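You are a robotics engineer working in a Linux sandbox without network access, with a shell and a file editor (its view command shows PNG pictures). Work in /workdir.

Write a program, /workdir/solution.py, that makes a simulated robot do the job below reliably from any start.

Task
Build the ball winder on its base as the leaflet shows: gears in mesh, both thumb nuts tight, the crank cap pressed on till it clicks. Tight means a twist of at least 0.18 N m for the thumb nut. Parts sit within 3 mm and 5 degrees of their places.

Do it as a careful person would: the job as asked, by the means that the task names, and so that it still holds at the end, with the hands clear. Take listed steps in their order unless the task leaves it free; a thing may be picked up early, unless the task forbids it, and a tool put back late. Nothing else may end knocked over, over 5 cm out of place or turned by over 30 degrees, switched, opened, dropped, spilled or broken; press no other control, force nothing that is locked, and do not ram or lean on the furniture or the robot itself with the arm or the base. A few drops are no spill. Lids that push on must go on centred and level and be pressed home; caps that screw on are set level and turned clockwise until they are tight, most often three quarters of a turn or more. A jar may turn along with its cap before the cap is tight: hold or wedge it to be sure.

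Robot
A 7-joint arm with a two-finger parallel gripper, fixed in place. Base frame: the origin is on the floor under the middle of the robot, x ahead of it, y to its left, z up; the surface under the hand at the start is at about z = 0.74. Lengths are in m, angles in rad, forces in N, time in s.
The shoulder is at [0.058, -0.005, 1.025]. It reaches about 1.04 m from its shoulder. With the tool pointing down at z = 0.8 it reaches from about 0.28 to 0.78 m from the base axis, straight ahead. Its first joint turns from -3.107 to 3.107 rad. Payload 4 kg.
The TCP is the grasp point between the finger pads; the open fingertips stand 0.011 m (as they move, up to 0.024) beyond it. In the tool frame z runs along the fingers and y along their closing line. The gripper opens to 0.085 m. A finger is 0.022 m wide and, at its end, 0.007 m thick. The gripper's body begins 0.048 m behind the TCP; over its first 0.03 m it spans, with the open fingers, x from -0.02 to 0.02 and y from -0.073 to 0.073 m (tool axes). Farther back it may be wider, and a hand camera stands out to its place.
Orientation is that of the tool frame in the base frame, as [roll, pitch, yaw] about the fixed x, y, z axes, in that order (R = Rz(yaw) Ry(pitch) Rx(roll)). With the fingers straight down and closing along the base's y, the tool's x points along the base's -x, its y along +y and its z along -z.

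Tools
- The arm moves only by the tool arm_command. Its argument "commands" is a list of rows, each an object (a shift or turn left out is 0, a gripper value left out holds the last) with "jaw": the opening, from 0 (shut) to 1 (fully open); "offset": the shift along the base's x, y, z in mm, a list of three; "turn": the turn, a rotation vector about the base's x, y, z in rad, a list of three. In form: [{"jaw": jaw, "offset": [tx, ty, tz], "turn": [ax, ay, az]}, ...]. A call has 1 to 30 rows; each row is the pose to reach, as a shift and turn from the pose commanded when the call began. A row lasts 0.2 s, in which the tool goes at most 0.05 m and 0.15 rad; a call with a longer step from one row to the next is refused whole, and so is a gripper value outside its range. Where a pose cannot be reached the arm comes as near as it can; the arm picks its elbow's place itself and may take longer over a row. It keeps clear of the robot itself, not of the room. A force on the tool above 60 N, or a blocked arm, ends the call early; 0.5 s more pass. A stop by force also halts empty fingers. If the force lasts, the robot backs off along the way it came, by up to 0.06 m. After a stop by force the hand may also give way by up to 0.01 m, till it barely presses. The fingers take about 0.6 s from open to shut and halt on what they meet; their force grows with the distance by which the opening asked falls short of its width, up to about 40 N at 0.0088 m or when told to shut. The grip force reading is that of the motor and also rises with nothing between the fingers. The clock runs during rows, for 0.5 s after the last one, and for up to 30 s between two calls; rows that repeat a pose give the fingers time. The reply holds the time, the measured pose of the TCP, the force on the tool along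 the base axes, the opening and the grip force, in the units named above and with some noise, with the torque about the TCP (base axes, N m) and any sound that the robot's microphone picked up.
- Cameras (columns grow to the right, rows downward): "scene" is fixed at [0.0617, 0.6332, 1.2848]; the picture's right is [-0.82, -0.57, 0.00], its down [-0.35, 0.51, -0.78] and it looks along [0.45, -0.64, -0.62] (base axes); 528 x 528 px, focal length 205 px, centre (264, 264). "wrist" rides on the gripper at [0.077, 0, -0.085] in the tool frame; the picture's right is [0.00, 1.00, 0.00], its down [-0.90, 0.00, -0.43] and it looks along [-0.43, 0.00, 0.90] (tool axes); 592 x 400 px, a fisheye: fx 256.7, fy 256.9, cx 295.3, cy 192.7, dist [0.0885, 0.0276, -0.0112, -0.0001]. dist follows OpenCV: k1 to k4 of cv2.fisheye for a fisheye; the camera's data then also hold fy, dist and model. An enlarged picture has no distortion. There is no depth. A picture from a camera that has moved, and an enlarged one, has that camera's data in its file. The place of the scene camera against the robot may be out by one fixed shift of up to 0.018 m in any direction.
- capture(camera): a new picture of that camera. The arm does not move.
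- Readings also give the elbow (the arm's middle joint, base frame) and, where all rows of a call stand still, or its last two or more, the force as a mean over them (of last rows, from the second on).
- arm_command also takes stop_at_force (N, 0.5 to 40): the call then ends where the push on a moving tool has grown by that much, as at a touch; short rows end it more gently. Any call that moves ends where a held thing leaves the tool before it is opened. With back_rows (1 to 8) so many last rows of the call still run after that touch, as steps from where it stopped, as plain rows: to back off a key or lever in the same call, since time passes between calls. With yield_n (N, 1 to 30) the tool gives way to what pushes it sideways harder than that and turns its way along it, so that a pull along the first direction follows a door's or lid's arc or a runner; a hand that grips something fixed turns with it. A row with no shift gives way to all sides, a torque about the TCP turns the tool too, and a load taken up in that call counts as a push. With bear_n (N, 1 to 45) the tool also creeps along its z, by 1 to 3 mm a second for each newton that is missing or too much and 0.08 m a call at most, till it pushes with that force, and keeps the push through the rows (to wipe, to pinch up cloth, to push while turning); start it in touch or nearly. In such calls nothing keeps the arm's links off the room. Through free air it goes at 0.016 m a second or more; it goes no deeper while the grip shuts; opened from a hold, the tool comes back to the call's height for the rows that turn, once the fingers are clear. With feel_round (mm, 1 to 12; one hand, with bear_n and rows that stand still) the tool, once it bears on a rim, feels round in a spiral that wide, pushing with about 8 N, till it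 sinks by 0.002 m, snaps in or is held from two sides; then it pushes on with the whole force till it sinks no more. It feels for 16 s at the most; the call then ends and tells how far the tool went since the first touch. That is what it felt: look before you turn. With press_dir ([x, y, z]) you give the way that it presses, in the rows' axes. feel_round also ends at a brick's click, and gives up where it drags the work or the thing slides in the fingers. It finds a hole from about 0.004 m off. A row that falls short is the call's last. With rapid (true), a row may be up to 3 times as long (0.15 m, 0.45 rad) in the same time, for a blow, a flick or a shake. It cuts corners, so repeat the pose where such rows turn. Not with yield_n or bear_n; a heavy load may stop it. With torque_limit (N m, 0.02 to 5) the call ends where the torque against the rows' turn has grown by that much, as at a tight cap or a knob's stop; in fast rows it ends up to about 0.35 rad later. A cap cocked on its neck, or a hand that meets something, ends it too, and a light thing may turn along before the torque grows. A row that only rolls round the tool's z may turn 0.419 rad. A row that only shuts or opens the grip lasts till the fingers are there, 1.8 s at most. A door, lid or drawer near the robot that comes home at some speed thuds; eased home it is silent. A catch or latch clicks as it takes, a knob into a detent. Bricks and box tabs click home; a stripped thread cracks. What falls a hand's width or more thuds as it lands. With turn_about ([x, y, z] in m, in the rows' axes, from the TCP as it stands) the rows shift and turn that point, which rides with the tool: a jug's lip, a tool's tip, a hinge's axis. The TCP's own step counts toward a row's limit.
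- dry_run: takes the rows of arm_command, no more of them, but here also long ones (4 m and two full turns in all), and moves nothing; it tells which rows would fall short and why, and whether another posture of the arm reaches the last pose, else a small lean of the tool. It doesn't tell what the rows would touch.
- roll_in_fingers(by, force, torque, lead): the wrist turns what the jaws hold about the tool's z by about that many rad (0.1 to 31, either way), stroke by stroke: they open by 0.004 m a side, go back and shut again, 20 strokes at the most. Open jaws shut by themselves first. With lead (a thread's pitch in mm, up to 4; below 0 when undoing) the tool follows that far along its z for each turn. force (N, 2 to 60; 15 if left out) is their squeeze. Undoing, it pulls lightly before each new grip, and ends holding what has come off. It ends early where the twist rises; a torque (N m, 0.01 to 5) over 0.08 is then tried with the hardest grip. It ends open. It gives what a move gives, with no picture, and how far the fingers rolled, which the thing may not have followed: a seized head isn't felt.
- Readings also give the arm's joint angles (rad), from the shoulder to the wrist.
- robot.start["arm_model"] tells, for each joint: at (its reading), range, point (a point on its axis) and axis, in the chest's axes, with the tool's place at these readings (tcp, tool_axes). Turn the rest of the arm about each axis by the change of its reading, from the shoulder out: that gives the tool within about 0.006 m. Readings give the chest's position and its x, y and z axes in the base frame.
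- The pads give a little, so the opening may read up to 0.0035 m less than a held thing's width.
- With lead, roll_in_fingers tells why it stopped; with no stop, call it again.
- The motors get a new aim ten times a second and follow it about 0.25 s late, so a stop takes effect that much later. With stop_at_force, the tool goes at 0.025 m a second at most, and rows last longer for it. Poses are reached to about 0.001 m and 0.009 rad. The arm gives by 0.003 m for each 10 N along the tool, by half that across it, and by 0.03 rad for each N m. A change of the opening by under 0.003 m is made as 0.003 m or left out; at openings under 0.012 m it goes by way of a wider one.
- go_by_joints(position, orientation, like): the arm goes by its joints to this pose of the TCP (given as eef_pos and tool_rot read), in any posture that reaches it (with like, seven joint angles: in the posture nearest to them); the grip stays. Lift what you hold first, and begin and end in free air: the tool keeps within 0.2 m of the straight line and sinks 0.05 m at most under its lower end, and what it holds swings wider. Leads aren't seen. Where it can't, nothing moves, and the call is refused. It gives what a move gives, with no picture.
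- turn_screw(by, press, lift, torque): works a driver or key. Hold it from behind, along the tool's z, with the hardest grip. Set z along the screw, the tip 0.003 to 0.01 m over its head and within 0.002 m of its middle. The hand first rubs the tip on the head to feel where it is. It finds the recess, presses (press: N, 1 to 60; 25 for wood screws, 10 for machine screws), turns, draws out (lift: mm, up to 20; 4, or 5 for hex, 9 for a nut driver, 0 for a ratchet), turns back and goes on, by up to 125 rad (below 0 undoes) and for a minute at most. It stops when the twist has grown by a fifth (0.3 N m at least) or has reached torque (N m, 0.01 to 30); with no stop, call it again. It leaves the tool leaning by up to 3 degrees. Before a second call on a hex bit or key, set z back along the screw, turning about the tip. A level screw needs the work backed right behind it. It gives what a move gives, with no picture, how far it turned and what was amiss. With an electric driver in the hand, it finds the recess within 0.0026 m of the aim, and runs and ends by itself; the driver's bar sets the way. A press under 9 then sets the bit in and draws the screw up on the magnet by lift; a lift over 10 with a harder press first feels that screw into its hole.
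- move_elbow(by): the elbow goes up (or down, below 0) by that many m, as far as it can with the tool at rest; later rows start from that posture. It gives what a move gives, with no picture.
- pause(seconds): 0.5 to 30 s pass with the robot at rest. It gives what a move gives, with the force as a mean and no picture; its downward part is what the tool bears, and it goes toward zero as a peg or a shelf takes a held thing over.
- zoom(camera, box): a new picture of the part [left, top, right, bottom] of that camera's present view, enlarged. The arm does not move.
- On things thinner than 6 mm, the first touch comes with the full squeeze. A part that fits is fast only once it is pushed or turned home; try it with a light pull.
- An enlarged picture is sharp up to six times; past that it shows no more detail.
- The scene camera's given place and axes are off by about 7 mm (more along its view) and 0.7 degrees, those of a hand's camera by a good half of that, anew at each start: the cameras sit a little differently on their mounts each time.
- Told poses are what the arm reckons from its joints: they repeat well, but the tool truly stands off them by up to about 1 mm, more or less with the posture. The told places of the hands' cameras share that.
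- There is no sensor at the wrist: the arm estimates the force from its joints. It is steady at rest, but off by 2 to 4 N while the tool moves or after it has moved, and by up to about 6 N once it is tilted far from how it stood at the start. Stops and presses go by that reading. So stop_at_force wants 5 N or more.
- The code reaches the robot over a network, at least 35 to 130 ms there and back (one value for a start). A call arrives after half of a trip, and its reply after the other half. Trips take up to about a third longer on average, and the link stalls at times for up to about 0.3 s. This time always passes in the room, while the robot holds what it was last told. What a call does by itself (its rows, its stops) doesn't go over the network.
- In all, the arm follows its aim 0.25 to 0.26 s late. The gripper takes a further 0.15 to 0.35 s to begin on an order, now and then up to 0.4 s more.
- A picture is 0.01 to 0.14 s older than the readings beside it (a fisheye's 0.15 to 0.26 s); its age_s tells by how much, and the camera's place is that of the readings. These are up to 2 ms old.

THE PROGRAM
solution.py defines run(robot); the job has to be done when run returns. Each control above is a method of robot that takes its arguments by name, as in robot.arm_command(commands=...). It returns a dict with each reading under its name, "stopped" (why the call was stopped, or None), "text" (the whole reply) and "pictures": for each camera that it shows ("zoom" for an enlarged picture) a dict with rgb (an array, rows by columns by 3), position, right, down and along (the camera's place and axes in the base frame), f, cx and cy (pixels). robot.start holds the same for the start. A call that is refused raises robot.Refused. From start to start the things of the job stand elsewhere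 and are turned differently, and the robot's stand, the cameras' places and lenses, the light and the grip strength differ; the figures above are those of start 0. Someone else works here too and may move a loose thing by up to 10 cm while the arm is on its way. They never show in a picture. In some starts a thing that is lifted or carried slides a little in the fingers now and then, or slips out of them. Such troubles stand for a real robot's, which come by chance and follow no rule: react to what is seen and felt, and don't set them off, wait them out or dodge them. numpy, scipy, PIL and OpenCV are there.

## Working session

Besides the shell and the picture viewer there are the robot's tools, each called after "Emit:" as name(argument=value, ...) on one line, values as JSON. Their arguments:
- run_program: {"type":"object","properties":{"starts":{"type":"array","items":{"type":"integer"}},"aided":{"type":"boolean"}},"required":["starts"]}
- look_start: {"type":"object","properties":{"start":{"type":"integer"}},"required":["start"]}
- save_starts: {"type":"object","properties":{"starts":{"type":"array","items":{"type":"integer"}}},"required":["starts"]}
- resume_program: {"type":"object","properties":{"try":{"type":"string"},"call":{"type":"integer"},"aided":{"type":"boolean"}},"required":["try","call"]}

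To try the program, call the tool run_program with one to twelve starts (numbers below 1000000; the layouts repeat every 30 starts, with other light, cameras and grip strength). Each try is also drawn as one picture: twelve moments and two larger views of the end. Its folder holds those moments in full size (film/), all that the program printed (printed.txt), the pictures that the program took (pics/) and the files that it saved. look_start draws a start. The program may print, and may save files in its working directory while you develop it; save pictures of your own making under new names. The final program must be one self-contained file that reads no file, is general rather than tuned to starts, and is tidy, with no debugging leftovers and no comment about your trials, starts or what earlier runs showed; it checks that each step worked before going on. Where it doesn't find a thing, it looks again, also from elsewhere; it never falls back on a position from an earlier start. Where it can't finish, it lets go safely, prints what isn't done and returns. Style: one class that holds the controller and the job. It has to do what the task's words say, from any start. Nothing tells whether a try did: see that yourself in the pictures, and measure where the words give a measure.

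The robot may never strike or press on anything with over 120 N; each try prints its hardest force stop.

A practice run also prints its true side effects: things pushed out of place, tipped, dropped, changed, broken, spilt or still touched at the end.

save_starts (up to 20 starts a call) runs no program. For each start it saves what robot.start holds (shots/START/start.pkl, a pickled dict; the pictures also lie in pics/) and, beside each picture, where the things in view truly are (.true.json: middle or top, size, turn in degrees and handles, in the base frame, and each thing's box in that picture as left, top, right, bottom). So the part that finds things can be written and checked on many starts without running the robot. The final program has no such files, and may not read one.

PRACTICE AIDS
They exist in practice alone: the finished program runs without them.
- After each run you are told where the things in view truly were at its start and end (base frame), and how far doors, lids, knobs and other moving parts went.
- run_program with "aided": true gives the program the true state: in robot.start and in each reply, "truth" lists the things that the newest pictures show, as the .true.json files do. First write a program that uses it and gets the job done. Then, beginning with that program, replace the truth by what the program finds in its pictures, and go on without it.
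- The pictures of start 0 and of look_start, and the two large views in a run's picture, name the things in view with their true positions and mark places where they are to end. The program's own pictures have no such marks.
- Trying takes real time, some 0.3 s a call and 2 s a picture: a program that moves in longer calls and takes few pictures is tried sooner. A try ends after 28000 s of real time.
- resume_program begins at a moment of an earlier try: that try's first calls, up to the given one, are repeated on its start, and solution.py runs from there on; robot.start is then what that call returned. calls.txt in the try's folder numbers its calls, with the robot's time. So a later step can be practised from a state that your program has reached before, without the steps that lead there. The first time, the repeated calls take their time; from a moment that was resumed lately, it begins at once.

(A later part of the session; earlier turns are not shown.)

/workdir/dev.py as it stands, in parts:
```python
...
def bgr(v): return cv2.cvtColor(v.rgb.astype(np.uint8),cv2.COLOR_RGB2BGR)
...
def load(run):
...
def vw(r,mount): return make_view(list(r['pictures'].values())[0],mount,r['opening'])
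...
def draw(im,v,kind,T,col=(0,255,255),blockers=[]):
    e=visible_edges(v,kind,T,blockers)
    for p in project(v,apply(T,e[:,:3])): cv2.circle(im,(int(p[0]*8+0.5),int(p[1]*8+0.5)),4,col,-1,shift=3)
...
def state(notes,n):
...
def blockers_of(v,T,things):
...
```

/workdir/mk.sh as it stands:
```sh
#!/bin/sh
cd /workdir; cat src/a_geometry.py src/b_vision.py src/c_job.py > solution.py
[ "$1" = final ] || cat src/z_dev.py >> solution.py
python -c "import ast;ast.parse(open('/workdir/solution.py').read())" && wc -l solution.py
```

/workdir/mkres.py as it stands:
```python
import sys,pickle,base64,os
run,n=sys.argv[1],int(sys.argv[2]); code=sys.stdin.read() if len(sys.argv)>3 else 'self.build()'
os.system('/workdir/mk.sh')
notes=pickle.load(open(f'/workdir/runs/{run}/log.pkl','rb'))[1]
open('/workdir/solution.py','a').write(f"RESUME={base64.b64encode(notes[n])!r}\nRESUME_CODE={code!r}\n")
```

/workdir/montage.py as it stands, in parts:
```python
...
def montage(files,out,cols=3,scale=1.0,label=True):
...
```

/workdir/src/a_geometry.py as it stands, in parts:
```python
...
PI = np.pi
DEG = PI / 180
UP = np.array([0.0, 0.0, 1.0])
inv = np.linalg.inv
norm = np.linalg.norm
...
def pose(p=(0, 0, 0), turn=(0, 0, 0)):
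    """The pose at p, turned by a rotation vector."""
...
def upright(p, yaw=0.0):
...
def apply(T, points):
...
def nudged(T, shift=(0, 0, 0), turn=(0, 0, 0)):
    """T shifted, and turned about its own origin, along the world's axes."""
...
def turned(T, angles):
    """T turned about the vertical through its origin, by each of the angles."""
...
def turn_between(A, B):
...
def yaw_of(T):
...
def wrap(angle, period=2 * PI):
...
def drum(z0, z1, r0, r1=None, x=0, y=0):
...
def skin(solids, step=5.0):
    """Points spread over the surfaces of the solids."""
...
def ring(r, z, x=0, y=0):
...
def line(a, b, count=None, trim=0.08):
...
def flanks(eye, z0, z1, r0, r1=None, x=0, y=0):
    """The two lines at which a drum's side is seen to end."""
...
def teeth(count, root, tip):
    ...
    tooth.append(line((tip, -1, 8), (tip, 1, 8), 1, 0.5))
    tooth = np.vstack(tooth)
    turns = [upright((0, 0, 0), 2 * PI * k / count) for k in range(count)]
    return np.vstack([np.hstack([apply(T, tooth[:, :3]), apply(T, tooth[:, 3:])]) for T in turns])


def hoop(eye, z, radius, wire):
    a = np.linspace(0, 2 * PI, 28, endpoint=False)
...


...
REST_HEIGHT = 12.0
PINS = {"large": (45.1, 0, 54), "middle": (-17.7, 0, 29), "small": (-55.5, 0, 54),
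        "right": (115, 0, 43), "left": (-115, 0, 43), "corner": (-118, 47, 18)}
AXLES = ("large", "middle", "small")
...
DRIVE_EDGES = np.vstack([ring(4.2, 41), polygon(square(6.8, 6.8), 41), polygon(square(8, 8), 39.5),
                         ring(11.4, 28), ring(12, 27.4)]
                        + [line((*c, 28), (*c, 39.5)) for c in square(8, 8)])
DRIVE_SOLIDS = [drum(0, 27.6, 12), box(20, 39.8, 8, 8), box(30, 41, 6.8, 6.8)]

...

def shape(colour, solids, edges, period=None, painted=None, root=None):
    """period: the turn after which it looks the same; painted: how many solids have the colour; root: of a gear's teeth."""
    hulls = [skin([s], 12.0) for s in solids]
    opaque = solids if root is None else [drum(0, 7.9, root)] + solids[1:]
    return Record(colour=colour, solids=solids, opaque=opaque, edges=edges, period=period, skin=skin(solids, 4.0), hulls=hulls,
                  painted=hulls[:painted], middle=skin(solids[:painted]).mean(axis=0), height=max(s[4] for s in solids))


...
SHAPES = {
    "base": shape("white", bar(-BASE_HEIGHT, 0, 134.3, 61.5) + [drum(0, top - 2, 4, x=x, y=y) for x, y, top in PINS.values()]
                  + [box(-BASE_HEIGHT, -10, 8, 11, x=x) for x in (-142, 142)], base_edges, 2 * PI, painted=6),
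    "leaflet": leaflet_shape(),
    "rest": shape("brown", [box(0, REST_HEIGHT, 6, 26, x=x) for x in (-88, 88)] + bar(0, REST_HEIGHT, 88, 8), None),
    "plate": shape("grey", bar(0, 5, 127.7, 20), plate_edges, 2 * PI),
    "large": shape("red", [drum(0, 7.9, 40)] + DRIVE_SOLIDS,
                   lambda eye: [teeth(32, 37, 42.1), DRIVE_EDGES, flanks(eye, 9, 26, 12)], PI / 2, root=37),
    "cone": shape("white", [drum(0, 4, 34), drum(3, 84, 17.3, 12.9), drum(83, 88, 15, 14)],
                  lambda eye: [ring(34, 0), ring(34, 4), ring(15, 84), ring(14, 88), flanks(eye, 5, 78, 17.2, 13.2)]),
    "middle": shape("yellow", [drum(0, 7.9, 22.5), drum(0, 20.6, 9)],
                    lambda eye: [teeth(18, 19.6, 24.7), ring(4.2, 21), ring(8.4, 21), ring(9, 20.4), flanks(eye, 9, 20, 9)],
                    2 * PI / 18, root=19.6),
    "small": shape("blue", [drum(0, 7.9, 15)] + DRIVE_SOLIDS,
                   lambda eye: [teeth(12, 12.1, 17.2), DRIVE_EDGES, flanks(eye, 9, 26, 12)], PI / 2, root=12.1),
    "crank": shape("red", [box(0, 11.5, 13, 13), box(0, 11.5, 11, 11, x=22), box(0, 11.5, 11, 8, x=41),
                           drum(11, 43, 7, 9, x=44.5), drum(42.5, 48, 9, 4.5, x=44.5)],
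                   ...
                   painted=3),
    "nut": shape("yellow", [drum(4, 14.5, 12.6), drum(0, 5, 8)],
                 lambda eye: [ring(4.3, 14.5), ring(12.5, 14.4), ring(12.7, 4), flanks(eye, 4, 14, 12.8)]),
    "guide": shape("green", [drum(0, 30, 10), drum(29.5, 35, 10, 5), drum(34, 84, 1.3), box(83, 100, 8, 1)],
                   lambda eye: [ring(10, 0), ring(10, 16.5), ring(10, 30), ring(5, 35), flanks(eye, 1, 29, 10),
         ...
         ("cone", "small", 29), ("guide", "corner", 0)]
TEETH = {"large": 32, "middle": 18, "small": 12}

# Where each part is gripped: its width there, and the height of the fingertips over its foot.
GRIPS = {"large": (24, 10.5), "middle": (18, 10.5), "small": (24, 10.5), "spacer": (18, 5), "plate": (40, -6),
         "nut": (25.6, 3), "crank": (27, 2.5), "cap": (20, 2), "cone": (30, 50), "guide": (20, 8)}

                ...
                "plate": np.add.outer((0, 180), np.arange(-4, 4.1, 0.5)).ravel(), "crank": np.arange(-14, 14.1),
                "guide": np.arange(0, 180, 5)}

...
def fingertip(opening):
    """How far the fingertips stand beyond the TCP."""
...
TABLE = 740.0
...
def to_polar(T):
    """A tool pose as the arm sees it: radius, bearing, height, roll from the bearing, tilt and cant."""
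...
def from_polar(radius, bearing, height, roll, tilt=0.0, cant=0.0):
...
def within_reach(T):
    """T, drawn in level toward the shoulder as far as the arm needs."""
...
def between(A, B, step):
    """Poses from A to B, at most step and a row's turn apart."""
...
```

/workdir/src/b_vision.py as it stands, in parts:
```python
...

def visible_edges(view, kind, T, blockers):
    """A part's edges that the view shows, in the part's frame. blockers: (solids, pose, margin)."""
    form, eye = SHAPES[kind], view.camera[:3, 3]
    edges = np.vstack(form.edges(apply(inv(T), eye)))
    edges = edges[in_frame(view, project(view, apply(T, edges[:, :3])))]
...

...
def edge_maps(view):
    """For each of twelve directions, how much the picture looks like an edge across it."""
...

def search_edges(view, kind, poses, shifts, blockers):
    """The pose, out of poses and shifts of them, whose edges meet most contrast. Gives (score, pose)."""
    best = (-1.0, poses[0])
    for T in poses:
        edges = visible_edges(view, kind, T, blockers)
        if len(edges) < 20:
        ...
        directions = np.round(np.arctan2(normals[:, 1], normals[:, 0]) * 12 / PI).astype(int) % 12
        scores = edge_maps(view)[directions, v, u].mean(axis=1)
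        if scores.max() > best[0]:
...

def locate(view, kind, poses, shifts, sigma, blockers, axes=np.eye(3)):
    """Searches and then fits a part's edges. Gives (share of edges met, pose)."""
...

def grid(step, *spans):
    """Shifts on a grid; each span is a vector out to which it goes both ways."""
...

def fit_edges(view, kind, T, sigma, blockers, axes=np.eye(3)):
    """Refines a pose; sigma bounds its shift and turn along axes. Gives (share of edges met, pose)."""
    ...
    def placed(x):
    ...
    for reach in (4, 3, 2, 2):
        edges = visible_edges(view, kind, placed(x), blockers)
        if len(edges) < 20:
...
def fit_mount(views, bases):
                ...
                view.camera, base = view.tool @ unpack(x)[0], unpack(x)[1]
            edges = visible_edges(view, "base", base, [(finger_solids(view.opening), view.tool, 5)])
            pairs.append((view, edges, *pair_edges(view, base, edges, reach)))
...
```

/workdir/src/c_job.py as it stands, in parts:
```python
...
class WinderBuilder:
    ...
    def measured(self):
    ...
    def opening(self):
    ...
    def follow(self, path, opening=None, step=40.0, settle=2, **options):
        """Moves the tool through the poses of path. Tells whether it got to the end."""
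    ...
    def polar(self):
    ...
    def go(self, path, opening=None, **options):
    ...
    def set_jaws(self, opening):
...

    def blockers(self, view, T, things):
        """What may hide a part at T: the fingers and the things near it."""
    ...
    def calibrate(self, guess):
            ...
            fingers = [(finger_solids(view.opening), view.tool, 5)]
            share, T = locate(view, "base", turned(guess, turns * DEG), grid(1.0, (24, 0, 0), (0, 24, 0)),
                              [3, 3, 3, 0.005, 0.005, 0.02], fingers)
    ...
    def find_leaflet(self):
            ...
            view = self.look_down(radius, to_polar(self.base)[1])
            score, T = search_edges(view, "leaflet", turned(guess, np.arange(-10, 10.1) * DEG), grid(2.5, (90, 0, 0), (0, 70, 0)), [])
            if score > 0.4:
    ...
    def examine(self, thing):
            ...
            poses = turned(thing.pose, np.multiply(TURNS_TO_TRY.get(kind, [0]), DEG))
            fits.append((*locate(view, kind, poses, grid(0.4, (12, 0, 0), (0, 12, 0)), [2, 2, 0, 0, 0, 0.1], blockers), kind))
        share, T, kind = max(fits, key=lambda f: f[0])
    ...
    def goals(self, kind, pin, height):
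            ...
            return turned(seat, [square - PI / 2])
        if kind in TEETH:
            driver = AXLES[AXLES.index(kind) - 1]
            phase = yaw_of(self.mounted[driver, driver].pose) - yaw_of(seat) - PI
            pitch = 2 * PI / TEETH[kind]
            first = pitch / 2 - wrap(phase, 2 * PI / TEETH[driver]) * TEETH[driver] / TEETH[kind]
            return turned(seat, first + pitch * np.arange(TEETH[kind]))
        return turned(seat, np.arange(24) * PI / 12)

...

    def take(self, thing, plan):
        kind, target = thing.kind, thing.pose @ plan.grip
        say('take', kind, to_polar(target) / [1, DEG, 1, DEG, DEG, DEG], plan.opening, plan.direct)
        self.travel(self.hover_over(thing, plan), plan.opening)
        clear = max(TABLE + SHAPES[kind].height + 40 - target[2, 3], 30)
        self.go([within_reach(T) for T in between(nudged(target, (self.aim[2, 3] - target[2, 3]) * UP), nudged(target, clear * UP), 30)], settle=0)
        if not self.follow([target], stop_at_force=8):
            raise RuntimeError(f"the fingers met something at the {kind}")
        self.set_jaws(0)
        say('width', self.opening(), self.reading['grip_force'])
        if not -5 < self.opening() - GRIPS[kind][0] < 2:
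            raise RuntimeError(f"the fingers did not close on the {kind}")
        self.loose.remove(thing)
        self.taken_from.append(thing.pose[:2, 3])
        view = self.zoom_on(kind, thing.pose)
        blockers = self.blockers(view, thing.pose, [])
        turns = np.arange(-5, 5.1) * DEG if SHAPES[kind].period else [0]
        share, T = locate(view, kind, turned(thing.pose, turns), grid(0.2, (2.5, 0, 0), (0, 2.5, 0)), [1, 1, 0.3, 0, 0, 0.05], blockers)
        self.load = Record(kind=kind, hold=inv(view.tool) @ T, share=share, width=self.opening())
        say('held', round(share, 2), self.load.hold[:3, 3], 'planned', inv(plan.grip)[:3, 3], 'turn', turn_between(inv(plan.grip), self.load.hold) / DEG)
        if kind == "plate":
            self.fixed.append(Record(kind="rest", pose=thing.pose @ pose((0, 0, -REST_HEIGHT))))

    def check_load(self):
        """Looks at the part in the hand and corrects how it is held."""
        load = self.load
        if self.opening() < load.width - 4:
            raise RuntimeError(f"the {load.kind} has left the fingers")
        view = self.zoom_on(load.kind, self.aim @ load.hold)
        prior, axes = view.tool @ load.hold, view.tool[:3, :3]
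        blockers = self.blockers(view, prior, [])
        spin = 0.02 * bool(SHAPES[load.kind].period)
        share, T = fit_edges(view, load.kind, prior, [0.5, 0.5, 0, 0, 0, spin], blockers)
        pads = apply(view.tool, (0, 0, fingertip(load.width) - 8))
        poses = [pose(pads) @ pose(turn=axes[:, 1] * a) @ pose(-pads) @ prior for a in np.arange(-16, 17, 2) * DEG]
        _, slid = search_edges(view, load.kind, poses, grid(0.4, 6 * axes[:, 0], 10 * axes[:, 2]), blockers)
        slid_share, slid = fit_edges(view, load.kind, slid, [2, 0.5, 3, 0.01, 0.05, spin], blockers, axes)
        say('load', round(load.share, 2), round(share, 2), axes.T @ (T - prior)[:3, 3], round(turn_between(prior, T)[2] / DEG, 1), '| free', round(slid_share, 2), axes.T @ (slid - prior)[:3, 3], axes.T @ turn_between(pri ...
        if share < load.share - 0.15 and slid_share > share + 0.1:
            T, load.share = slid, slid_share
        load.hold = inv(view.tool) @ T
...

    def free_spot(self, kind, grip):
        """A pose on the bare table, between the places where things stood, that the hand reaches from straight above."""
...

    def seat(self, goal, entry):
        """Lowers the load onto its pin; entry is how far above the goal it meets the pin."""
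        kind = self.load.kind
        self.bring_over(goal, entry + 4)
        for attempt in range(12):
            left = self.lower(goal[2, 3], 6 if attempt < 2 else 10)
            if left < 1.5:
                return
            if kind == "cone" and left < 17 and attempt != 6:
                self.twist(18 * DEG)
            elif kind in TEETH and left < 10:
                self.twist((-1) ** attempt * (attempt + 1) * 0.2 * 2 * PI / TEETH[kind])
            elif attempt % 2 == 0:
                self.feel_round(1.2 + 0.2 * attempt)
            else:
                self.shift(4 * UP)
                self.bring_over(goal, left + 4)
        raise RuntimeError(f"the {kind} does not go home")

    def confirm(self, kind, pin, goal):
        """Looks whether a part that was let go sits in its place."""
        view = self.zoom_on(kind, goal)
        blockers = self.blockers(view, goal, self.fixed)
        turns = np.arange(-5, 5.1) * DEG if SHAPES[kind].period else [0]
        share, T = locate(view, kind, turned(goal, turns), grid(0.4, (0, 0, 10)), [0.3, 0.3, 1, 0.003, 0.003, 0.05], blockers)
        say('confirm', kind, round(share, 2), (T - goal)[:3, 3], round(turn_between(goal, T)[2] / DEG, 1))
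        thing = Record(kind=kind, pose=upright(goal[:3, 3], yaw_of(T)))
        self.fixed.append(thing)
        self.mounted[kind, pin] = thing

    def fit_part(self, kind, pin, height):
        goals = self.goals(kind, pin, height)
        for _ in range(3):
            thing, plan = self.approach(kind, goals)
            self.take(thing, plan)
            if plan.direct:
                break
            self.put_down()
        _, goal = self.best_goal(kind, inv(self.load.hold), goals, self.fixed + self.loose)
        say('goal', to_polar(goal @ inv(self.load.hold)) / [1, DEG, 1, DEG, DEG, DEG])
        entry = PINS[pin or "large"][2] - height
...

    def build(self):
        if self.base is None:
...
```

View /tmp/m.png

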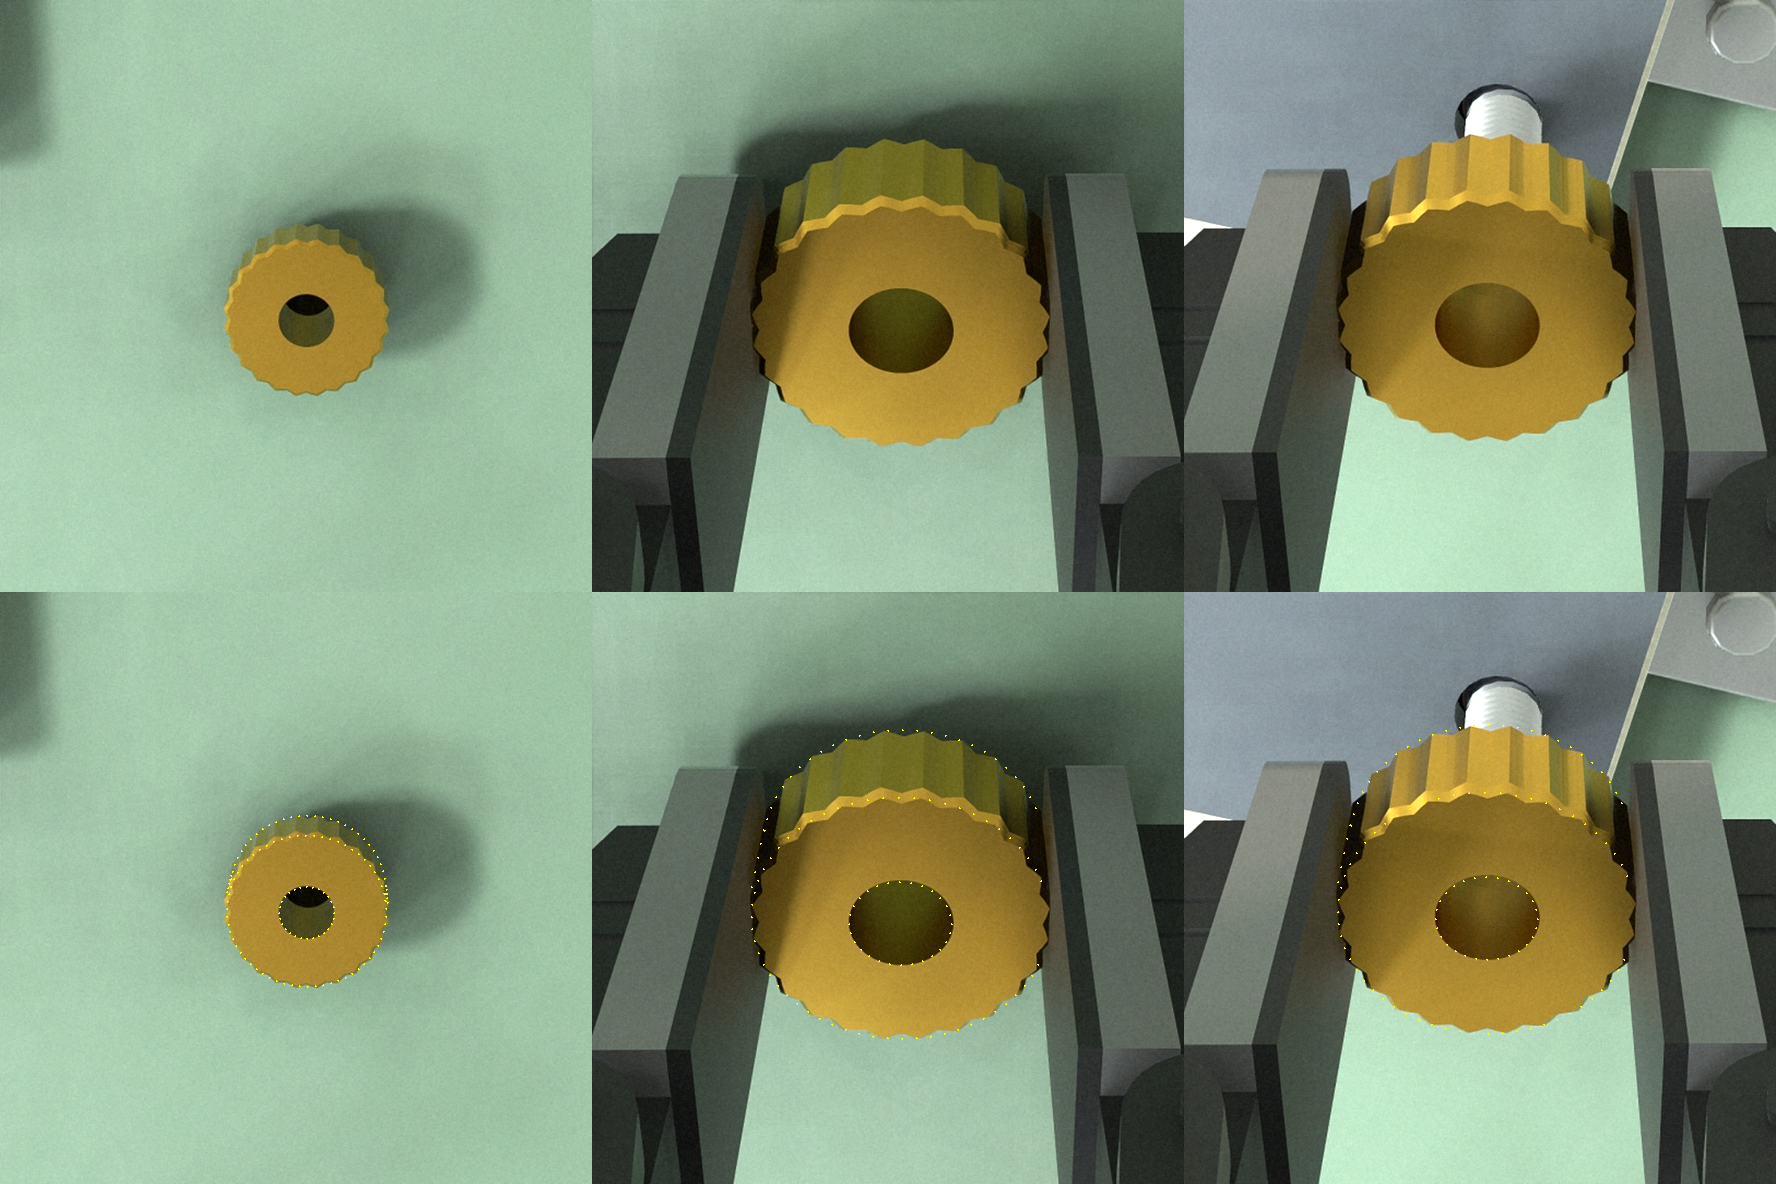

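```bash
cd /workdir; cat > /tmp/a.py <<'EOF'
from dev import *
log,n=load('013_start0'); ims=[]; data=[]
for c in (33,38,40):
    v=vw(log[c-1],n['mount']); s=state(n,c)
    T=v.tool@s.load.hold if s.load is not None else [t for t in s.loose if t.kind=='nut' and norm(t.pose[:2,3]-(502,-40))<10][0].pose
    data.append((v,T))
def flutes(root,tip,z,count=24):
    a=np.arange(2*count)*PI/count
    r=np.where(np.arange(2*count)%2,root,tip)
    c=np.column_stack([r*np.cos(a),r*np.sin(a),z+0*a])
    return np.vstack([line(p,q,1,0.5) for p,q in zip(c,np.roll(c,-1,axis=0))])
P=dict(zb=15,rb=4.3,root=12.2,tip=13,z1=14.4,z0=4.4)
def ev(P,show=False):
    SHAPES['nut']=shape('yellow',[drum(4,14.5,12.2),drum(0,5,8)],lambda eye,E=[ring(P['rb'],P['zb']),flutes(P['root'],P['tip'],P['z1']),flutes(P['root'],P['tip'],P['z0'])]:E,2*PI/24)
    tot=[]
    for v,T in data:
        b=blockers_of(v,v.tool,[])
        sh,T2=locate(v,'nut',turned(T,np.arange(0,15,1.5)*DEG),grid(0.2,(1,0,0),(0,1,0)),[1,1,0.0,0,0,0.05],b)
        tot.append(sh)
        if show:
            im=np.clip(bgr(v)*1.3,0,255).astype(np.uint8); draw(im,v,'nut',T2,(255,0,0),blockers=b); ims.append(im); print((T2-T)[:3,3])
    return np.array(tot)
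best=ev(P).mean(); print(best)
for it in range(3):
  for k in P:
    for d in (0.15,-0.15):
        while True:
            Q=dict(P); Q[k]=round(Q[k]+d*(2 if k[0]=='z' else 1),2); s=ev(Q).mean()
            if s>best: best,P=s,Q
            else: break
  print(best,P)
print(ev(P,True))
montage(ims,'/tmp/m.png',3,1.0)
EOF
PYTHONPATH=. python /tmp/a.py
```

```text
Traceback (most recent call last):
  File "/tmp/a.py", line 1, in <module>
    from dev import *
  File "/workdir/dev.py", line 2, in <module>
    exec(open('/workdir/src/a_geometry.py').read()+open('/workdir/src/b_vision.py').read())
    ~~~~^^^^^^^^^^^^^^^^^^^^^^^^^^^^^^^^^^^^^^^^^^^^^^^^^^^^^^^^^^^^^^^^^^^^^^^^^^^^^^^^^^^
  File "<string>", line 10, in <module>
ModuleNotFoundError: No module named 'cv2'
```

View /tmp/m.png

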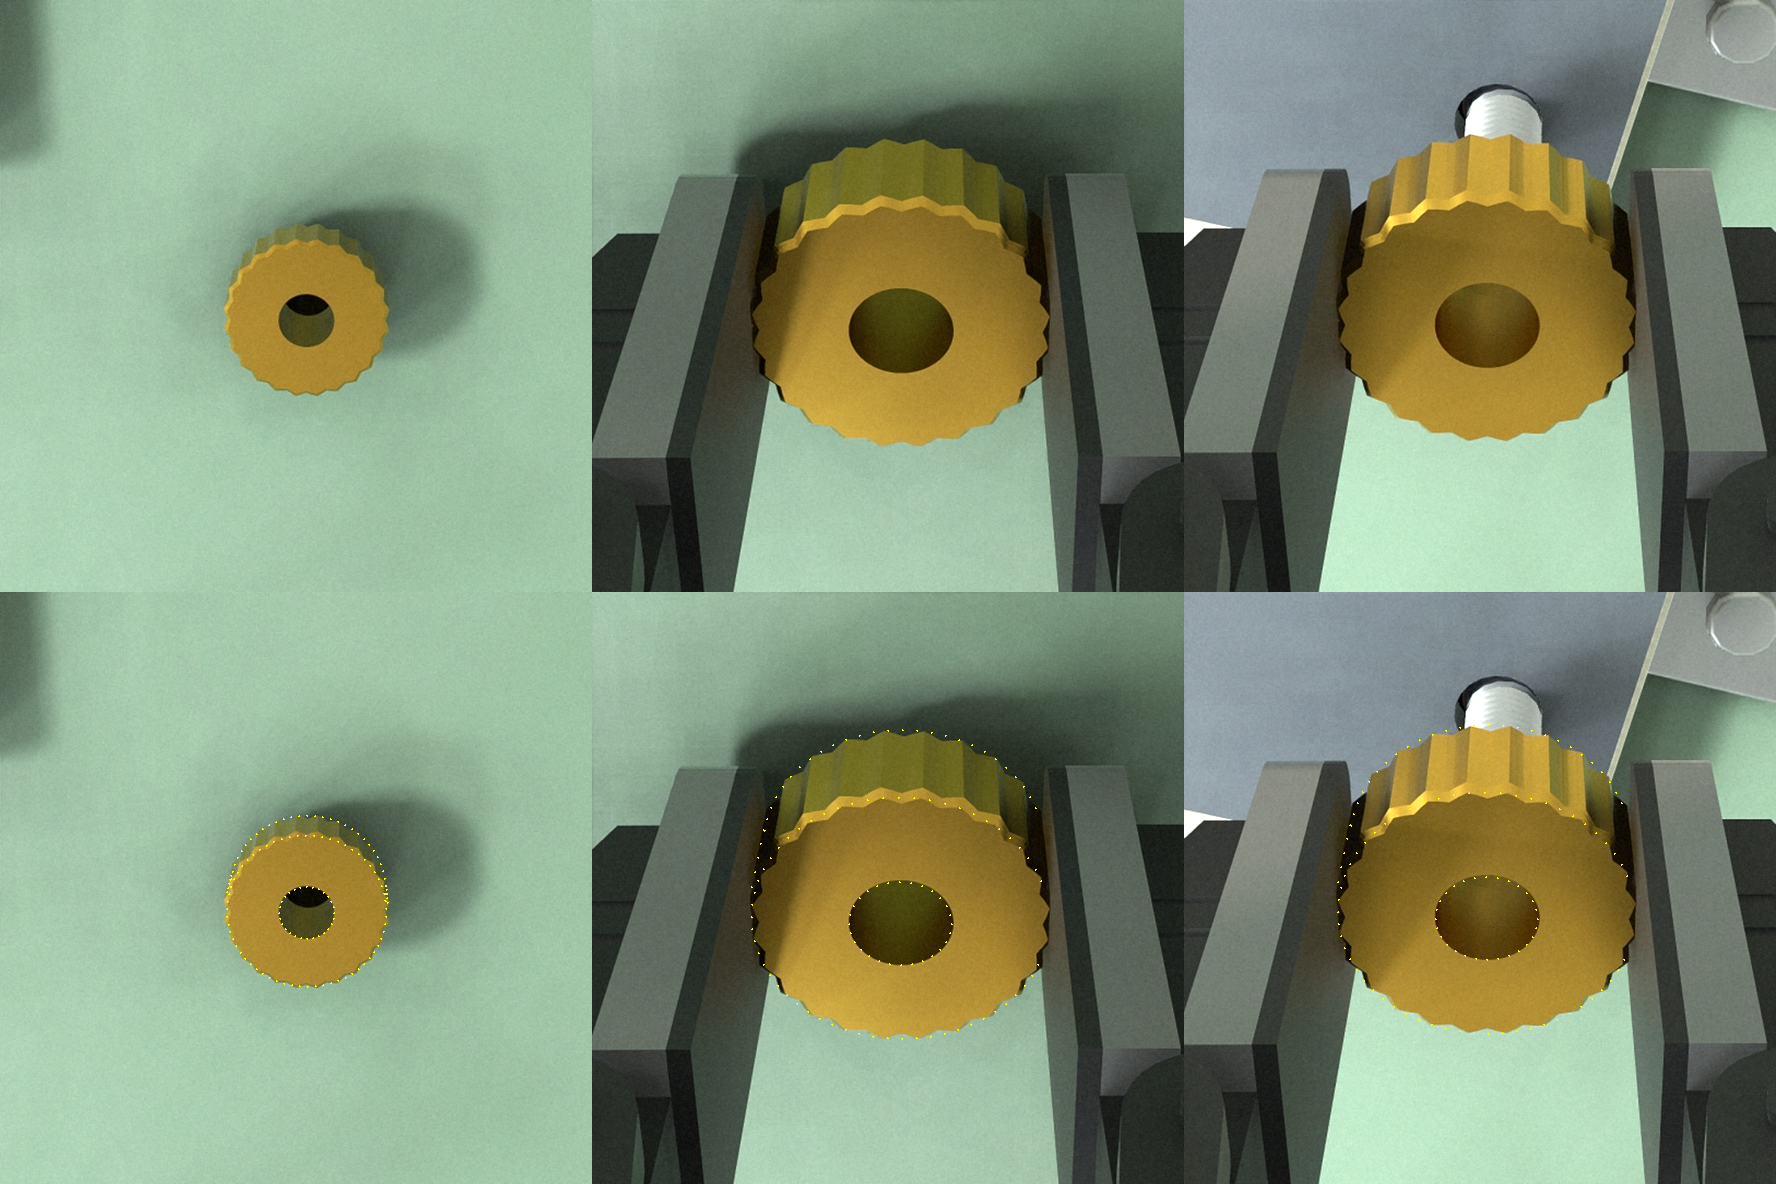

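```bash
cd /workdir; python /tmp/a.py
```

```text
0.5769813399435378
0.7039380386167776 {'zb': 15, 'rb': 4.3, 'root': 12.35, 'tip': 13, 'z1': 14.4, 'z0': 5.3}
0.8380459718820141 {'zb': 15.3, 'rb': 4.3, 'root': 12.5, 'tip': 13, 'z1': 14.4, 'z0': 5.6}
0.8523462783171522 {'zb': 15.0, 'rb': 4.3, 'root': 12.5, 'tip': 13.15, 'z1': 14.4, 'z0': 5.6}
[ 0.18  0.03 -0.  ]
[ 0.52 -0.08 -0.  ]
[ 0.54  0.07 -0.  ]
[0.93 0.85 0.77]
```

```bash
cd /workdir; python - <<'EOF'
import re
a=open('src/a_geometry.py').read()
a=a.replace('''def hoop(eye''','''def flutes(count, root, tip, z):
    corners = [(r * np.cos(k * PI / count), r * np.sin(k * PI / count), z) for k, r in enumerate([tip, root] * count + [tip])]
    return np.vstack([line(a, b, 1, 0.5) for a, b in zip(corners, corners[1:])])


def moved_edges(T, edges):
    return np.hstack([apply(T, edges[:, :3]), edges[:, 3:] @ T[:3, :3].T])


def hoop(eye''')
a=a.replace('''    tooth = np.vstack(tooth)
    turns = [upright((0, 0, 0), 2 * PI * k / count) for k in range(count)]
    return np.vstack([np.hstack([apply(T, tooth[:, :3]), apply(T, tooth[:, 3:])]) for T in turns])
''','''    return np.vstack([moved_edges(upright((0, 0, 0), 2 * PI * k / count), np.vstack(tooth)) for k in range(count)])
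''')
a=a.replace('''    "nut": shape("yellow", [drum(4, 14.5, 12.6), drum(0, 5, 8)],
                 lambda eye: [ring(4.3, 14.5), ring(12.5, 14.4), ring(12.7, 4), flanks(eye, 4, 14, 12.8)]),
''','''    "nut": shape("yellow", [drum(5, 14.5, 12.5), drum(0, 5.5, 8)], lambda eye: NUT_EDGES, PI / 12),
''')
a=a.replace('''DRIVE_SOLIDS = ''','''NUT_EDGES = [ring(4.3, 15), flutes(24, 12.45, 13.1, 14.4), flutes(24, 12.45, 13.1, 5.6)]
DRIVE_SOLIDS = ''')
a=a.replace('''def shape(colour, solids, edges, period=None, painted=None, root=None):
    """period: the turn after which it looks the same; painted: how many solids have the colour; root: of a gear's teeth."""
    hulls = [skin([s], 12.0) for s in solids]
    opaque = solids if root is None else [drum(0, 7.9, root)] + solids[1:]
    return Record(colour=colour, solids=solids, opaque=opaque, edges=edges, period=period, skin=skin(solids, 4.0), hulls=hulls,
                  painted=hulls[:painted], middle=skin(solids[:painted]).mean(axis=0), height=max(s[4] for s in solids))
''','''def shape(colour, solids, edges, period=None, painted=None):
    """period: the turn after which it looks the same; painted: how many of the solids have the colour."""
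    hulls = [skin([s], 12.0) for s in solids]
    return Record(colour=colour, solids=solids, opaque=solids, edges=edges, period=period, teeth=0, skin=skin(solids, 4.0),
                  hulls=hulls, painted=hulls[:painted], middle=skin(solids[:painted]).mean(axis=0), height=max(s[4] for s in solids))


def gear(colour, count, root, hub, hub_edges, period):
    wheel = teeth(count, root, root + 5.1)
    form = shape(colour, [drum(0, 7.9, root + 3)] + hub, lambda eye: [wheel, hub_edges, flanks(eye, 9, hub[0][4] - 1, hub[0][5])], period)
    form.opaque, form.teeth = [drum(0, 7.9, root)] + hub, count
    return form


def joined(things):
    """The things as one shape in the world's frame."""
    def edges(eye):
        return [moved_edges(t.pose, np.vstack(SHAPES[t.kind].edges(apply(inv(t.pose), eye)))) for t in things]

    return Record(opaque=[], edges=edges, period=None, teeth=0)
''')
a=a.replace('''    "large": shape("red", [drum(0, 7.9, 40)] + DRIVE_SOLIDS,
                   lambda eye: [teeth(32, 37, 42.1), DRIVE_EDGES, flanks(eye, 9, 26, 12)], PI / 2, root=37),
''','''    "large": gear("red", 32, 37, DRIVE_SOLIDS, DRIVE_EDGES, PI / 2),
    "middle": gear("yellow", 18, 19.6, [drum(0, 20.6, 9)], np.vstack([ring(4.2, 21), ring(8.4, 21), ring(9, 20.4)]), PI / 9),
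    "small": gear("blue", 12, 12.1, DRIVE_SOLIDS, DRIVE_EDGES, PI / 2),
''')
a=a.replace('''    "middle": shape("yellow", [drum(0, 7.9, 22.5), drum(0, 20.6, 9)],
                    lambda eye: [teeth(18, 19.6, 24.7), ring(4.2, 21), ring(8.4, 21), ring(9, 20.4), flanks(eye, 9, 20, 9)],
                    2 * PI / 18, root=19.6),
    "small": shape("blue", [drum(0, 7.9, 15)] + DRIVE_SOLIDS,
                   lambda eye: [teeth(12, 12.1, 17.2), DRIVE_EDGES, flanks(eye, 9, 26, 12)], PI / 2, root=12.1),
''','')
a=a.replace('''TEETH = {"large": 32, "middle": 18, "small": 12}
''','''THREAD_LENGTH = 7.3
THREAD_PITCH = 1.25
''')
a=a.replace('''                "guide": np.arange(0, 180, 5)}''','''                "guide": np.arange(0, 180, 5), "nut": np.arange(0, 15, 1.5)}''')
a=a.replace('"nut": (25.6, 3)','"nut": (26, 3)')
open('src/a_geometry.py','w').write(a)

b=open('src/b_vision.py').read()
b=b.replace('''def visible_edges(view, kind, T, blockers):
    """A part's edges that the view shows, in the part's frame. blockers: (solids, pose, margin)."""
    form, eye = SHAPES[kind], view.camera[:3, 3]
''','''def visible_edges(view, form, T, blockers):
    """A part's edges that the view shows, in the part's frame. blockers: (solids, pose, margin)."""
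    eye = view.camera[:3, 3]
''')
b=b.replace('def search_edges(view, kind, poses','def search_edges(view, form, poses').replace('edges = visible_edges(view, kind, T, blockers)','edges = visible_edges(view, form, T, blockers)')
b=b.replace('''    best = (-1.0, poses[0])
    for T in poses:''','''    best = (-1.0, poses[0])
    far = (shifts ** 2).sum(axis=1)
    for T in poses:''')
b=b.replace('''scores = edge_maps(view)[directions, v, u].mean(axis=1)''','''scores = edge_maps(view)[directions, v, u].mean(axis=1) - 0.04 * far / (far.max() + 1e-9)''')
i=b.index('def locate(');j=b.index('def grid(')
b=b[:i]+'''def locate(view, form, poses, shifts, sigma, blockers, axes=np.eye(3)):
    """Searches and then fits a part's edges. Gives (share of edges met, pose)."""
    _, T = search_edges(view, form, poses, shifts, blockers)
    sigma = np.multiply(sigma, [1, 1, 1, 1, 1, form.period is not None])
    share, T = fit_edges(view, form, T, sigma, blockers, axes)
    if form.teeth and form.period == PI / 2:
        by_teeth = [T @ upright((0, 0, 0), 2 * PI * k / form.teeth) for k in range(form.teeth // 4)]
        share, T = fit_edges(view, form, search_edges(view, form, by_teeth, np.zeros((1, 3)), blockers)[1], sigma, blockers, axes)
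    return share, T


'''+b[j:]
b=b.replace('def fit_edges(view, kind, T','def fit_edges(view, form, T').replace('edges = visible_edges(view, kind, placed(x), blockers)','edges = visible_edges(view, form, placed(x), blockers)')
b=b.replace('visible_edges(view, "base", base','visible_edges(view, SHAPES["base"], base')
open('src/b_vision.py','w').write(b)

c=open('src/c_job.py').read()
c=c.replace('locate(view, "base", turned','locate(view, SHAPES["base"], turned').replace('search_edges(view, "leaflet",','search_edges(view, SHAPES["leaflet"],')
c=c.replace('fits.append((*locate(view, kind, poses','fits.append((*locate(view, SHAPES[kind], poses')
c=c.replace('''        if kind in TEETH:
            driver = AXLES[AXLES.index(kind) - 1]
            phase = yaw_of(self.mounted[driver, driver].pose) - yaw_of(seat) - PI
            pitch = 2 * PI / TEETH[kind]
            first = pitch / 2 - wrap(phase, 2 * PI / TEETH[driver]) * TEETH[driver] / TEETH[kind]
            return turned(seat, first + pitch * np.arange(TEETH[kind]))
''','''        if kind in AXLES:
            driver = AXLES[AXLES.index(kind) - 1]
            phase = wrap((yaw_of(self.mounted[driver, driver].pose) - yaw_of(seat) - PI) * SHAPES[driver].teeth)
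            return turned(seat, (PI - phase + 2 * PI * np.arange(SHAPES[kind].teeth)) / SHAPES[kind].teeth)
''')
i=c.index('    def take(self');j=c.index('    def free_spot')
c=c[:i]+'''    def take(self, thing, plan):
        kind, form, target = thing.kind, SHAPES[thing.kind], thing.pose @ plan.grip
        say('take', kind, to_polar(target) / [1, DEG, 1, DEG, DEG, DEG], plan.opening, plan.direct)
        self.travel(self.hover_over(thing, plan), plan.opening)
        clear = max(TABLE + form.height + 40 - target[2, 3], 30)
        self.go([within_reach(T) for T in between(nudged(target, (self.aim[2, 3] - target[2, 3]) * UP), nudged(target, clear * UP), 30)], settle=0)
        if not self.follow([target], stop_at_force=8):
            raise RuntimeError(f"the fingers met something at the {kind}")
        self.set_jaws(0)
        say('width', self.opening(), self.reading['grip_force'])
        if not -5 < self.opening() - GRIPS[kind][0] < 2:
            raise RuntimeError(f"the fingers did not close on the {kind}")
        self.loose.remove(thing)
        self.taken_from.append(thing.pose[:2, 3])
        view = self.zoom_under(kind, thing.pose)
        turns = np.arange(-6, 6.1) * DEG if form.period else [0]
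        share, T = locate(view, form, turned(thing.pose, turns), grid(0.2, (2.5, 0, 0), (0, 2.5, 0)), [1, 1, 0.3, 0, 0, 0.05],
                          self.blockers(view, thing.pose, []))
        self.load = Record(kind=kind, hold=inv(view.tool) @ T, share=share, width=self.opening())
        say('held', round(share, 2), self.load.hold[:3, 3], 'planned', inv(plan.grip)[:3, 3], 'turn', turn_between(inv(plan.grip), self.load.hold) / DEG)
        if kind == "plate":
            self.fixed.append(Record(kind="rest", pose=thing.pose @ pose((0, 0, -REST_HEIGHT))))

    def check_load(self):
        """Looks at the part in the hand and corrects how it is held."""
        load, form = self.load, SHAPES[self.load.kind]
        if self.opening() < load.width - 4:
            raise RuntimeError(f"the {load.kind} has left the fingers")
        view = self.zoom_under(load.kind, self.aim @ load.hold)
        prior, axes = view.tool @ load.hold, view.tool[:3, :3]
        blockers = self.blockers(view, prior, [])
        spin = 0.02 * bool(form.period)
        share, T = fit_edges(view, form, prior, [0.5, 0.5, 0, 0, 0, spin], blockers)
        pads = apply(view.tool, (0, 0, fingertip(load.width) - 8))
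        poses = [pose(pads) @ pose(turn=axes[:, 1] * a) @ pose(-pads) @ prior for a in np.arange(-16, 17, 2) * DEG]
        _, slid = search_edges(view, form, poses, grid(0.4, 6 * axes[:, 0], 10 * axes[:, 2]), blockers)
        slid_share, slid = fit_edges(view, form, slid, [2, 0.5, 3, 0.01, 0.05, spin], blockers, axes)
        say('load', round(load.share, 2), round(share, 2), axes.T @ (T - prior)[:3, 3], round(turn_between(prior, T)[2] / DEG, 1), '| free', round(slid_share, 2), axes.T @ (slid - prior)[:3, 3], axes.T @ turn_between(prior, slid) / DEG)
        if share < load.share - 0.15 and slid_share > share + 0.1:
            T, load.share = slid, slid_share
        load.hold = inv(view.tool) @ T
        return view

    def sight_winder(self, view, kind, T):
        """How far the winder seems shifted in a view past a part at T: the arm's reckoning errs with its posture."""
        marks = joined([t for t in self.fixed if t.kind in ("base", "plate")])
        blockers = self.blockers(view, T, self.fixed + self.loose) + [(SHAPES[kind].solids, T, 1)]
        share, seen = locate(view, marks, [pose()], grid(0.2, (2.5, 0, 0), (0, 2.5, 0)), [1, 1, 0, 0, 0, 0], blockers)
        say('sight', round(share, 2), seen[:3, 3])
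        return seen[:3, 3] * (share > 0.45)

    def foot_height(self):
        return (self.measured() @ self.load.hold)[2, 3]

    def bring_over(self, goal, clearance):
        """Holds the load square over a goal, clearance above it."""
        load, above = self.load, nudged(goal, clearance * UP)
        if norm((self.aim @ load.hold - above)[:2, 3]) > 8:
            self.travel(above @ inv(load.hold))
        elif norm((self.aim @ load.hold - above)[:3, 3]) > 3:
            self.shift((above - self.aim @ load.hold)[2, 3] * UP)
        for _ in range(3):
            view = self.check_load()
            wanted = nudged(above, self.sight_winder(view, load.kind, view.tool @ load.hold)) @ inv(load.hold)
            shift, turn = (wanted - view.tool)[:3, 3], turn_between(view.tool, wanted)
            say('align', shift, turn * 1000)
            if norm(shift[:2]) < 0.3 and norm(turn) < 0.006:
                break
            self.go([nudged(self.aim, shift, turn)])
            if norm(shift[:2]) < 1 and norm(turn) < 0.012:
                break

    def lower(self, level, force=8):
        """Lowers the load until its foot is at level or it meets something. Tells how much is left."""
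        start = self.aim
        self.shift((level - 1.2 - self.foot_height()) * UP, stop_at_force=force, step=1.6, settle=0)
        self.aim = nudged(start, (self.aim - start)[2, 3] * UP)
        left = self.foot_height() - level
        say('lower', round(left, 1), self.reading['wrist_force'], (self.reading['stopped'] or '')[:30])
        if self.opening() < self.load.width - 4:
            raise RuntimeError(f"the {self.load.kind} has left the fingers")
        return left

    def let_go(self, rise):
        self.set_jaws(self.load.width + 10)
        self.load = None
        self.rise(rise)

'''+c[j:]
c=c.replace('''    def blockers(self''','''    def zoom_under(self, kind, T):
        """An enlarged picture of a part and of what lies under it."""
        points = apply(T, SHAPES[kind].skin)
        return self.zoom(np.vstack([points, points - 45 * UP]), 200)

    def blockers(self''')
i=c.index('    def seat(self');j=c.index('    def build(self')
c=c[:i]+'''    def seat(self, goal, entry):
        """Lowers the load onto its pin; entry is how far above the goal it meets the pin."""
        kind = self.load.kind
        self.bring_over(goal, entry + 20)
        self.bring_over(goal, entry + 4)
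        for attempt in range(12):
            left = self.lower(goal[2, 3], 6 if attempt < 2 else 10)
            if left < 1.5:
                return
            if kind == "cone" and left < 17 and attempt != 6:
                self.twist(18 * DEG)
            elif kind == "crank" and left < 14:
                self.twist((-1) ** attempt * (attempt + 1) * 4 * DEG)
            elif kind in AXLES and left < 10:
                self.twist((-1) ** attempt * (attempt + 1) * 0.4 * PI / SHAPES[kind].teeth)
            elif attempt % 2 == 0:
                self.feel_round(1.2 + 0.2 * attempt)
            else:
                self.bring_over(goal, left + 4)
        raise RuntimeError(f"the {kind} does not go home")

    def spin(self, angle, step=0.4, **options):
        """Rolls the tool about its own axis, clockwise from above if below zero. Tells whether it got to the end."""
        axis, count = -self.aim[:3, 2], int(abs(angle) / step) + 1
        rows = [{"turn": (axis * angle * min(k / count, 1)).tolist()} for k in range(1, count + 3)]
        self.reading = self.robot.arm_command(commands=rows, **options)
        self.aim = self.measured() if self.reading["stopped"] else nudged(self.aim, turn=axis * angle)
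        return not self.reading["stopped"]

    def free_arc(self, T, opening):
        """The rolls between which the hand at T can turn without touching anything."""
        figures, things = to_polar(T), self.fixed + self.loose
        ends = []
        for sense in (-1, 1):
            roll = figures[3]
            while sense * roll < 100 * DEG and self.gaps(from_polar(*figures[:3], roll + sense * 0.1), opening, things).min() > 2:
                roll += sense * 0.1
            ends.append(roll)
        return ends

    def screw_down(self, goal):
        """Turns the nut down its stud, stroke by stroke, till it is tight."""
        opening, (radius, bearing, height) = self.load.width + 8, to_polar(self.aim)[:3]
        last, first = self.free_arc(nudged(self.aim, -THREAD_LENGTH * UP), opening)
        if first - last < 0.5:
            raise RuntimeError("there is no room to turn the nut")
        wound, whole = 0.0, 2 * PI * THREAD_LENGTH / THREAD_PITCH
        self.shift(-0.8 * UP)
        while wound < 1.6 * whole:
            start = self.polar()[3]
            seated = not self.spin(last - start, torque_limit=0.3)
            wound += start - self.polar()[3]
            say('stroke', round(wound, 1), self.reading['wrist_force'], self.reading['stopped'])
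            self.set_jaws(opening)
            self.spin((max(self.polar()[3], min(first, last + 1.4)) if seated else first) - self.polar()[3])
            self.go([from_polar(radius, bearing, height - THREAD_LENGTH * min((wound + 2.5) / whole, 1), self.polar()[3])], settle=0)
            self.set_jaws(0)
            if seated and not self.spin(max(last - self.polar()[3], -1.4), step=0.1, torque_limit=0.45):
                say('tight', self.reading['stopped'])
                if "torque" in self.reading["stopped"]:
                    return
        raise RuntimeError("the nut does not get tight")

    def press_cap(self, goal):
        for force in (8, 20, 35):
            left = self.lower(goal[2, 3] - 3, force)
            say(self.reading['text'])

    def confirm(self, kind, pin, goal):
        """Looks whether a part that was let go sits in its place."""
        view, form = self.zoom_under(kind, goal), SHAPES[kind]
        seat = nudged(goal, self.sight_winder(view, kind, goal))
        turns = np.arange(-7, 7.1) * DEG if form.period else [0]
        share, T = locate(view, form, turned(seat, turns), grid(0.4, (0, 0, 10), (0.4, 0, 0), (0, 0.4, 0)),
                          [0.3, 0.3, 1, 0.003, 0.003, 0.05], self.blockers(view, goal, self.fixed))
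        say('confirm', kind, round(share, 2), (T - seat)[:3, 3], round(turn_between(goal, T)[2] / DEG, 1))
        thing = Record(kind=kind, pose=upright(goal[:3, 3], yaw_of(T)))
        self.fixed.append(thing)
        self.mounted[kind, pin] = thing

    def fit_part(self, kind, pin, height):
        goals = self.goals(kind, pin, height)
        for _ in range(3):
            thing, plan = self.approach(kind, goals)
            self.take(thing, plan)
            if plan.direct:
                break
            self.put_down()
        _, goal = self.best_goal(kind, inv(self.load.hold), goals, self.fixed + self.loose)
        say('goal', to_polar(goal @ inv(self.load.hold)) / [1, DEG, 1, DEG, DEG, DEG])
        entry = PINS[pin or "large"][2] - height
        if kind == "nut":
            self.seat(nudged(goal, THREAD_LENGTH * UP), entry - THREAD_LENGTH)
            self.screw_down(goal)
        elif kind == "cap":
            self.bring_over(goal, entry + 20)
            self.bring_over(goal, entry + 4)
            self.press_cap(goal)
        else:
            self.seat(goal, entry)
        goal = upright(goal[:3, 3], yaw_of(self.aim @ self.load.hold))
        self.let_go(max(SHAPES[kind].height - GRIPS[kind][1], entry) + 15)
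        self.confirm(kind, pin, goal)

'''+c[j:]
open('src/c_job.py','w').write(c)
d=open('dev.py').read()
d=d.replace("e=visible_edges(v,kind,T,blockers)","e=visible_edges(v,SHAPES[kind] if isinstance(kind,str) else kind,T,blockers)")
open('dev.py','w').write(d)
EOF
grep -n "TEETH" src/*; python mkres.py 013_start0 30
```

```text
1367 solution.py
```

Emit:
resume_program(try="013_start0", call=143, aided=true)

```text
start 0: the program ran to its end; ended at 653 s after 189 calls; force stops 0; side effects: none; picture: runs/021_start0/film.png
truly, at the start (base frame, m): large gear middle [0.504, 0.449, 0.76], turned -165.0 degrees; middle gear middle [0.489, 0.553, 0.75], turned 160.0 degrees; small gear middle [0.359, 0.232, 0.76], turned 38.0 degrees; bridge plate middle [0.708, 0.37, 0.754], turned -79.0 degrees; spacer middle [0.619, 0.005, 0.752], turned 91.0 degrees; spacer middle [0.495, 0.194, 0.752], turned 163.0 degrees; crank middle [0.645, -0.093, 0.764], turned -35.0 degrees; winding cone middle [0.388, 0.038, 0.784], turned 52.0 degrees; yarn guide middle [0.598, -0.187, 0.791], turned -72.0 degrees; thumb nut middle [0.697, -0.198, 0.747], turned 111.0 degrees; thumb nut middle [0.503, -0.04, 0.747], turned 179.0 degrees; crank cap middle [0.708, 0.01, 0.748], turned 44.0 degrees; leaflet middle [0.884, 0.15, 0.873], turned -90.0 degrees
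truly, at the end (base frame, m): large gear middle [0.585, 0.105, 0.778], turned 180.0 degrees; middle gear middle [0.585, 0.168, 0.768], turned -179.0 degrees; small gear middle [0.585, 0.206, 0.778], turned 88.0 degrees; bridge plate middle [0.585, 0.151, 0.782], turned -90.0 degrees; crank middle [0.54, -0.055, 0.753], turned -71.0 degrees; winding cone middle [0.388, 0.038, 0.784], turned 52.0 degrees; yarn guide middle [0.598, -0.187, 0.791], turned -72.0 degrees; thumb nut middle [0.585, 0.265, 0.792], turned 134.0 degrees; thumb nut middle [0.585, 0.035, 0.792], turned 166.0 degrees; crank cap middle [0.708, 0.01, 0.748], turned 44.0 degrees; leaflet middle [0.884, 0.15, 0.873], turned -90.0 degrees
Traceback (most recent call last):
  File "solution.py", line 1356, in run
    exec(RESUME_CODE, globals() | {'self': w})
    ~~~~^^^^^^^^^^^^^^^^^^^^^^^^^^^^^^^^^^^^^^
  File "<string>", line 1, in <module>
  File "solution.py", line 1304, in build
    self.fit_part(*step)
    ~~~~~~~~~~~~~^^^^^^^
  File "solution.py", line 1292, in fit_part
    self.seat(goal, entry)
    ~~~~~~~~~^^^^^^^^^^^^^
  File "solution.py", line 1196, in seat
    self.bring_over(goal, entry + 20)
    ~~~~~~~~~~~~~~~^^^^^^^^^^^^^^^^^^
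  File "solution.py", line 1127, in bring_over
    self.travel(above @ inv(load.hold))
    ~~~~~~~~~~~^^^^^^^^^^^^^^^^^^^^^^^^
  File "solution.py", line 848, in travel
    self.go(up + over + down or [target], opening)
    ~~~~~~~^^^^^^^^^^^^^^^^^^^^^^^^^^^^^^^^^^^^^^^
  File "solution.py", line 809, in go
    raise RuntimeError(f"the arm stopped on its way: {self.reading['stopped']}")
RuntimeError: the arm stopped on its way: stopped in row 7: the held thing left the tool; the commanded pose is now the measured one

cpu 17 calls 189 time 652.6
```

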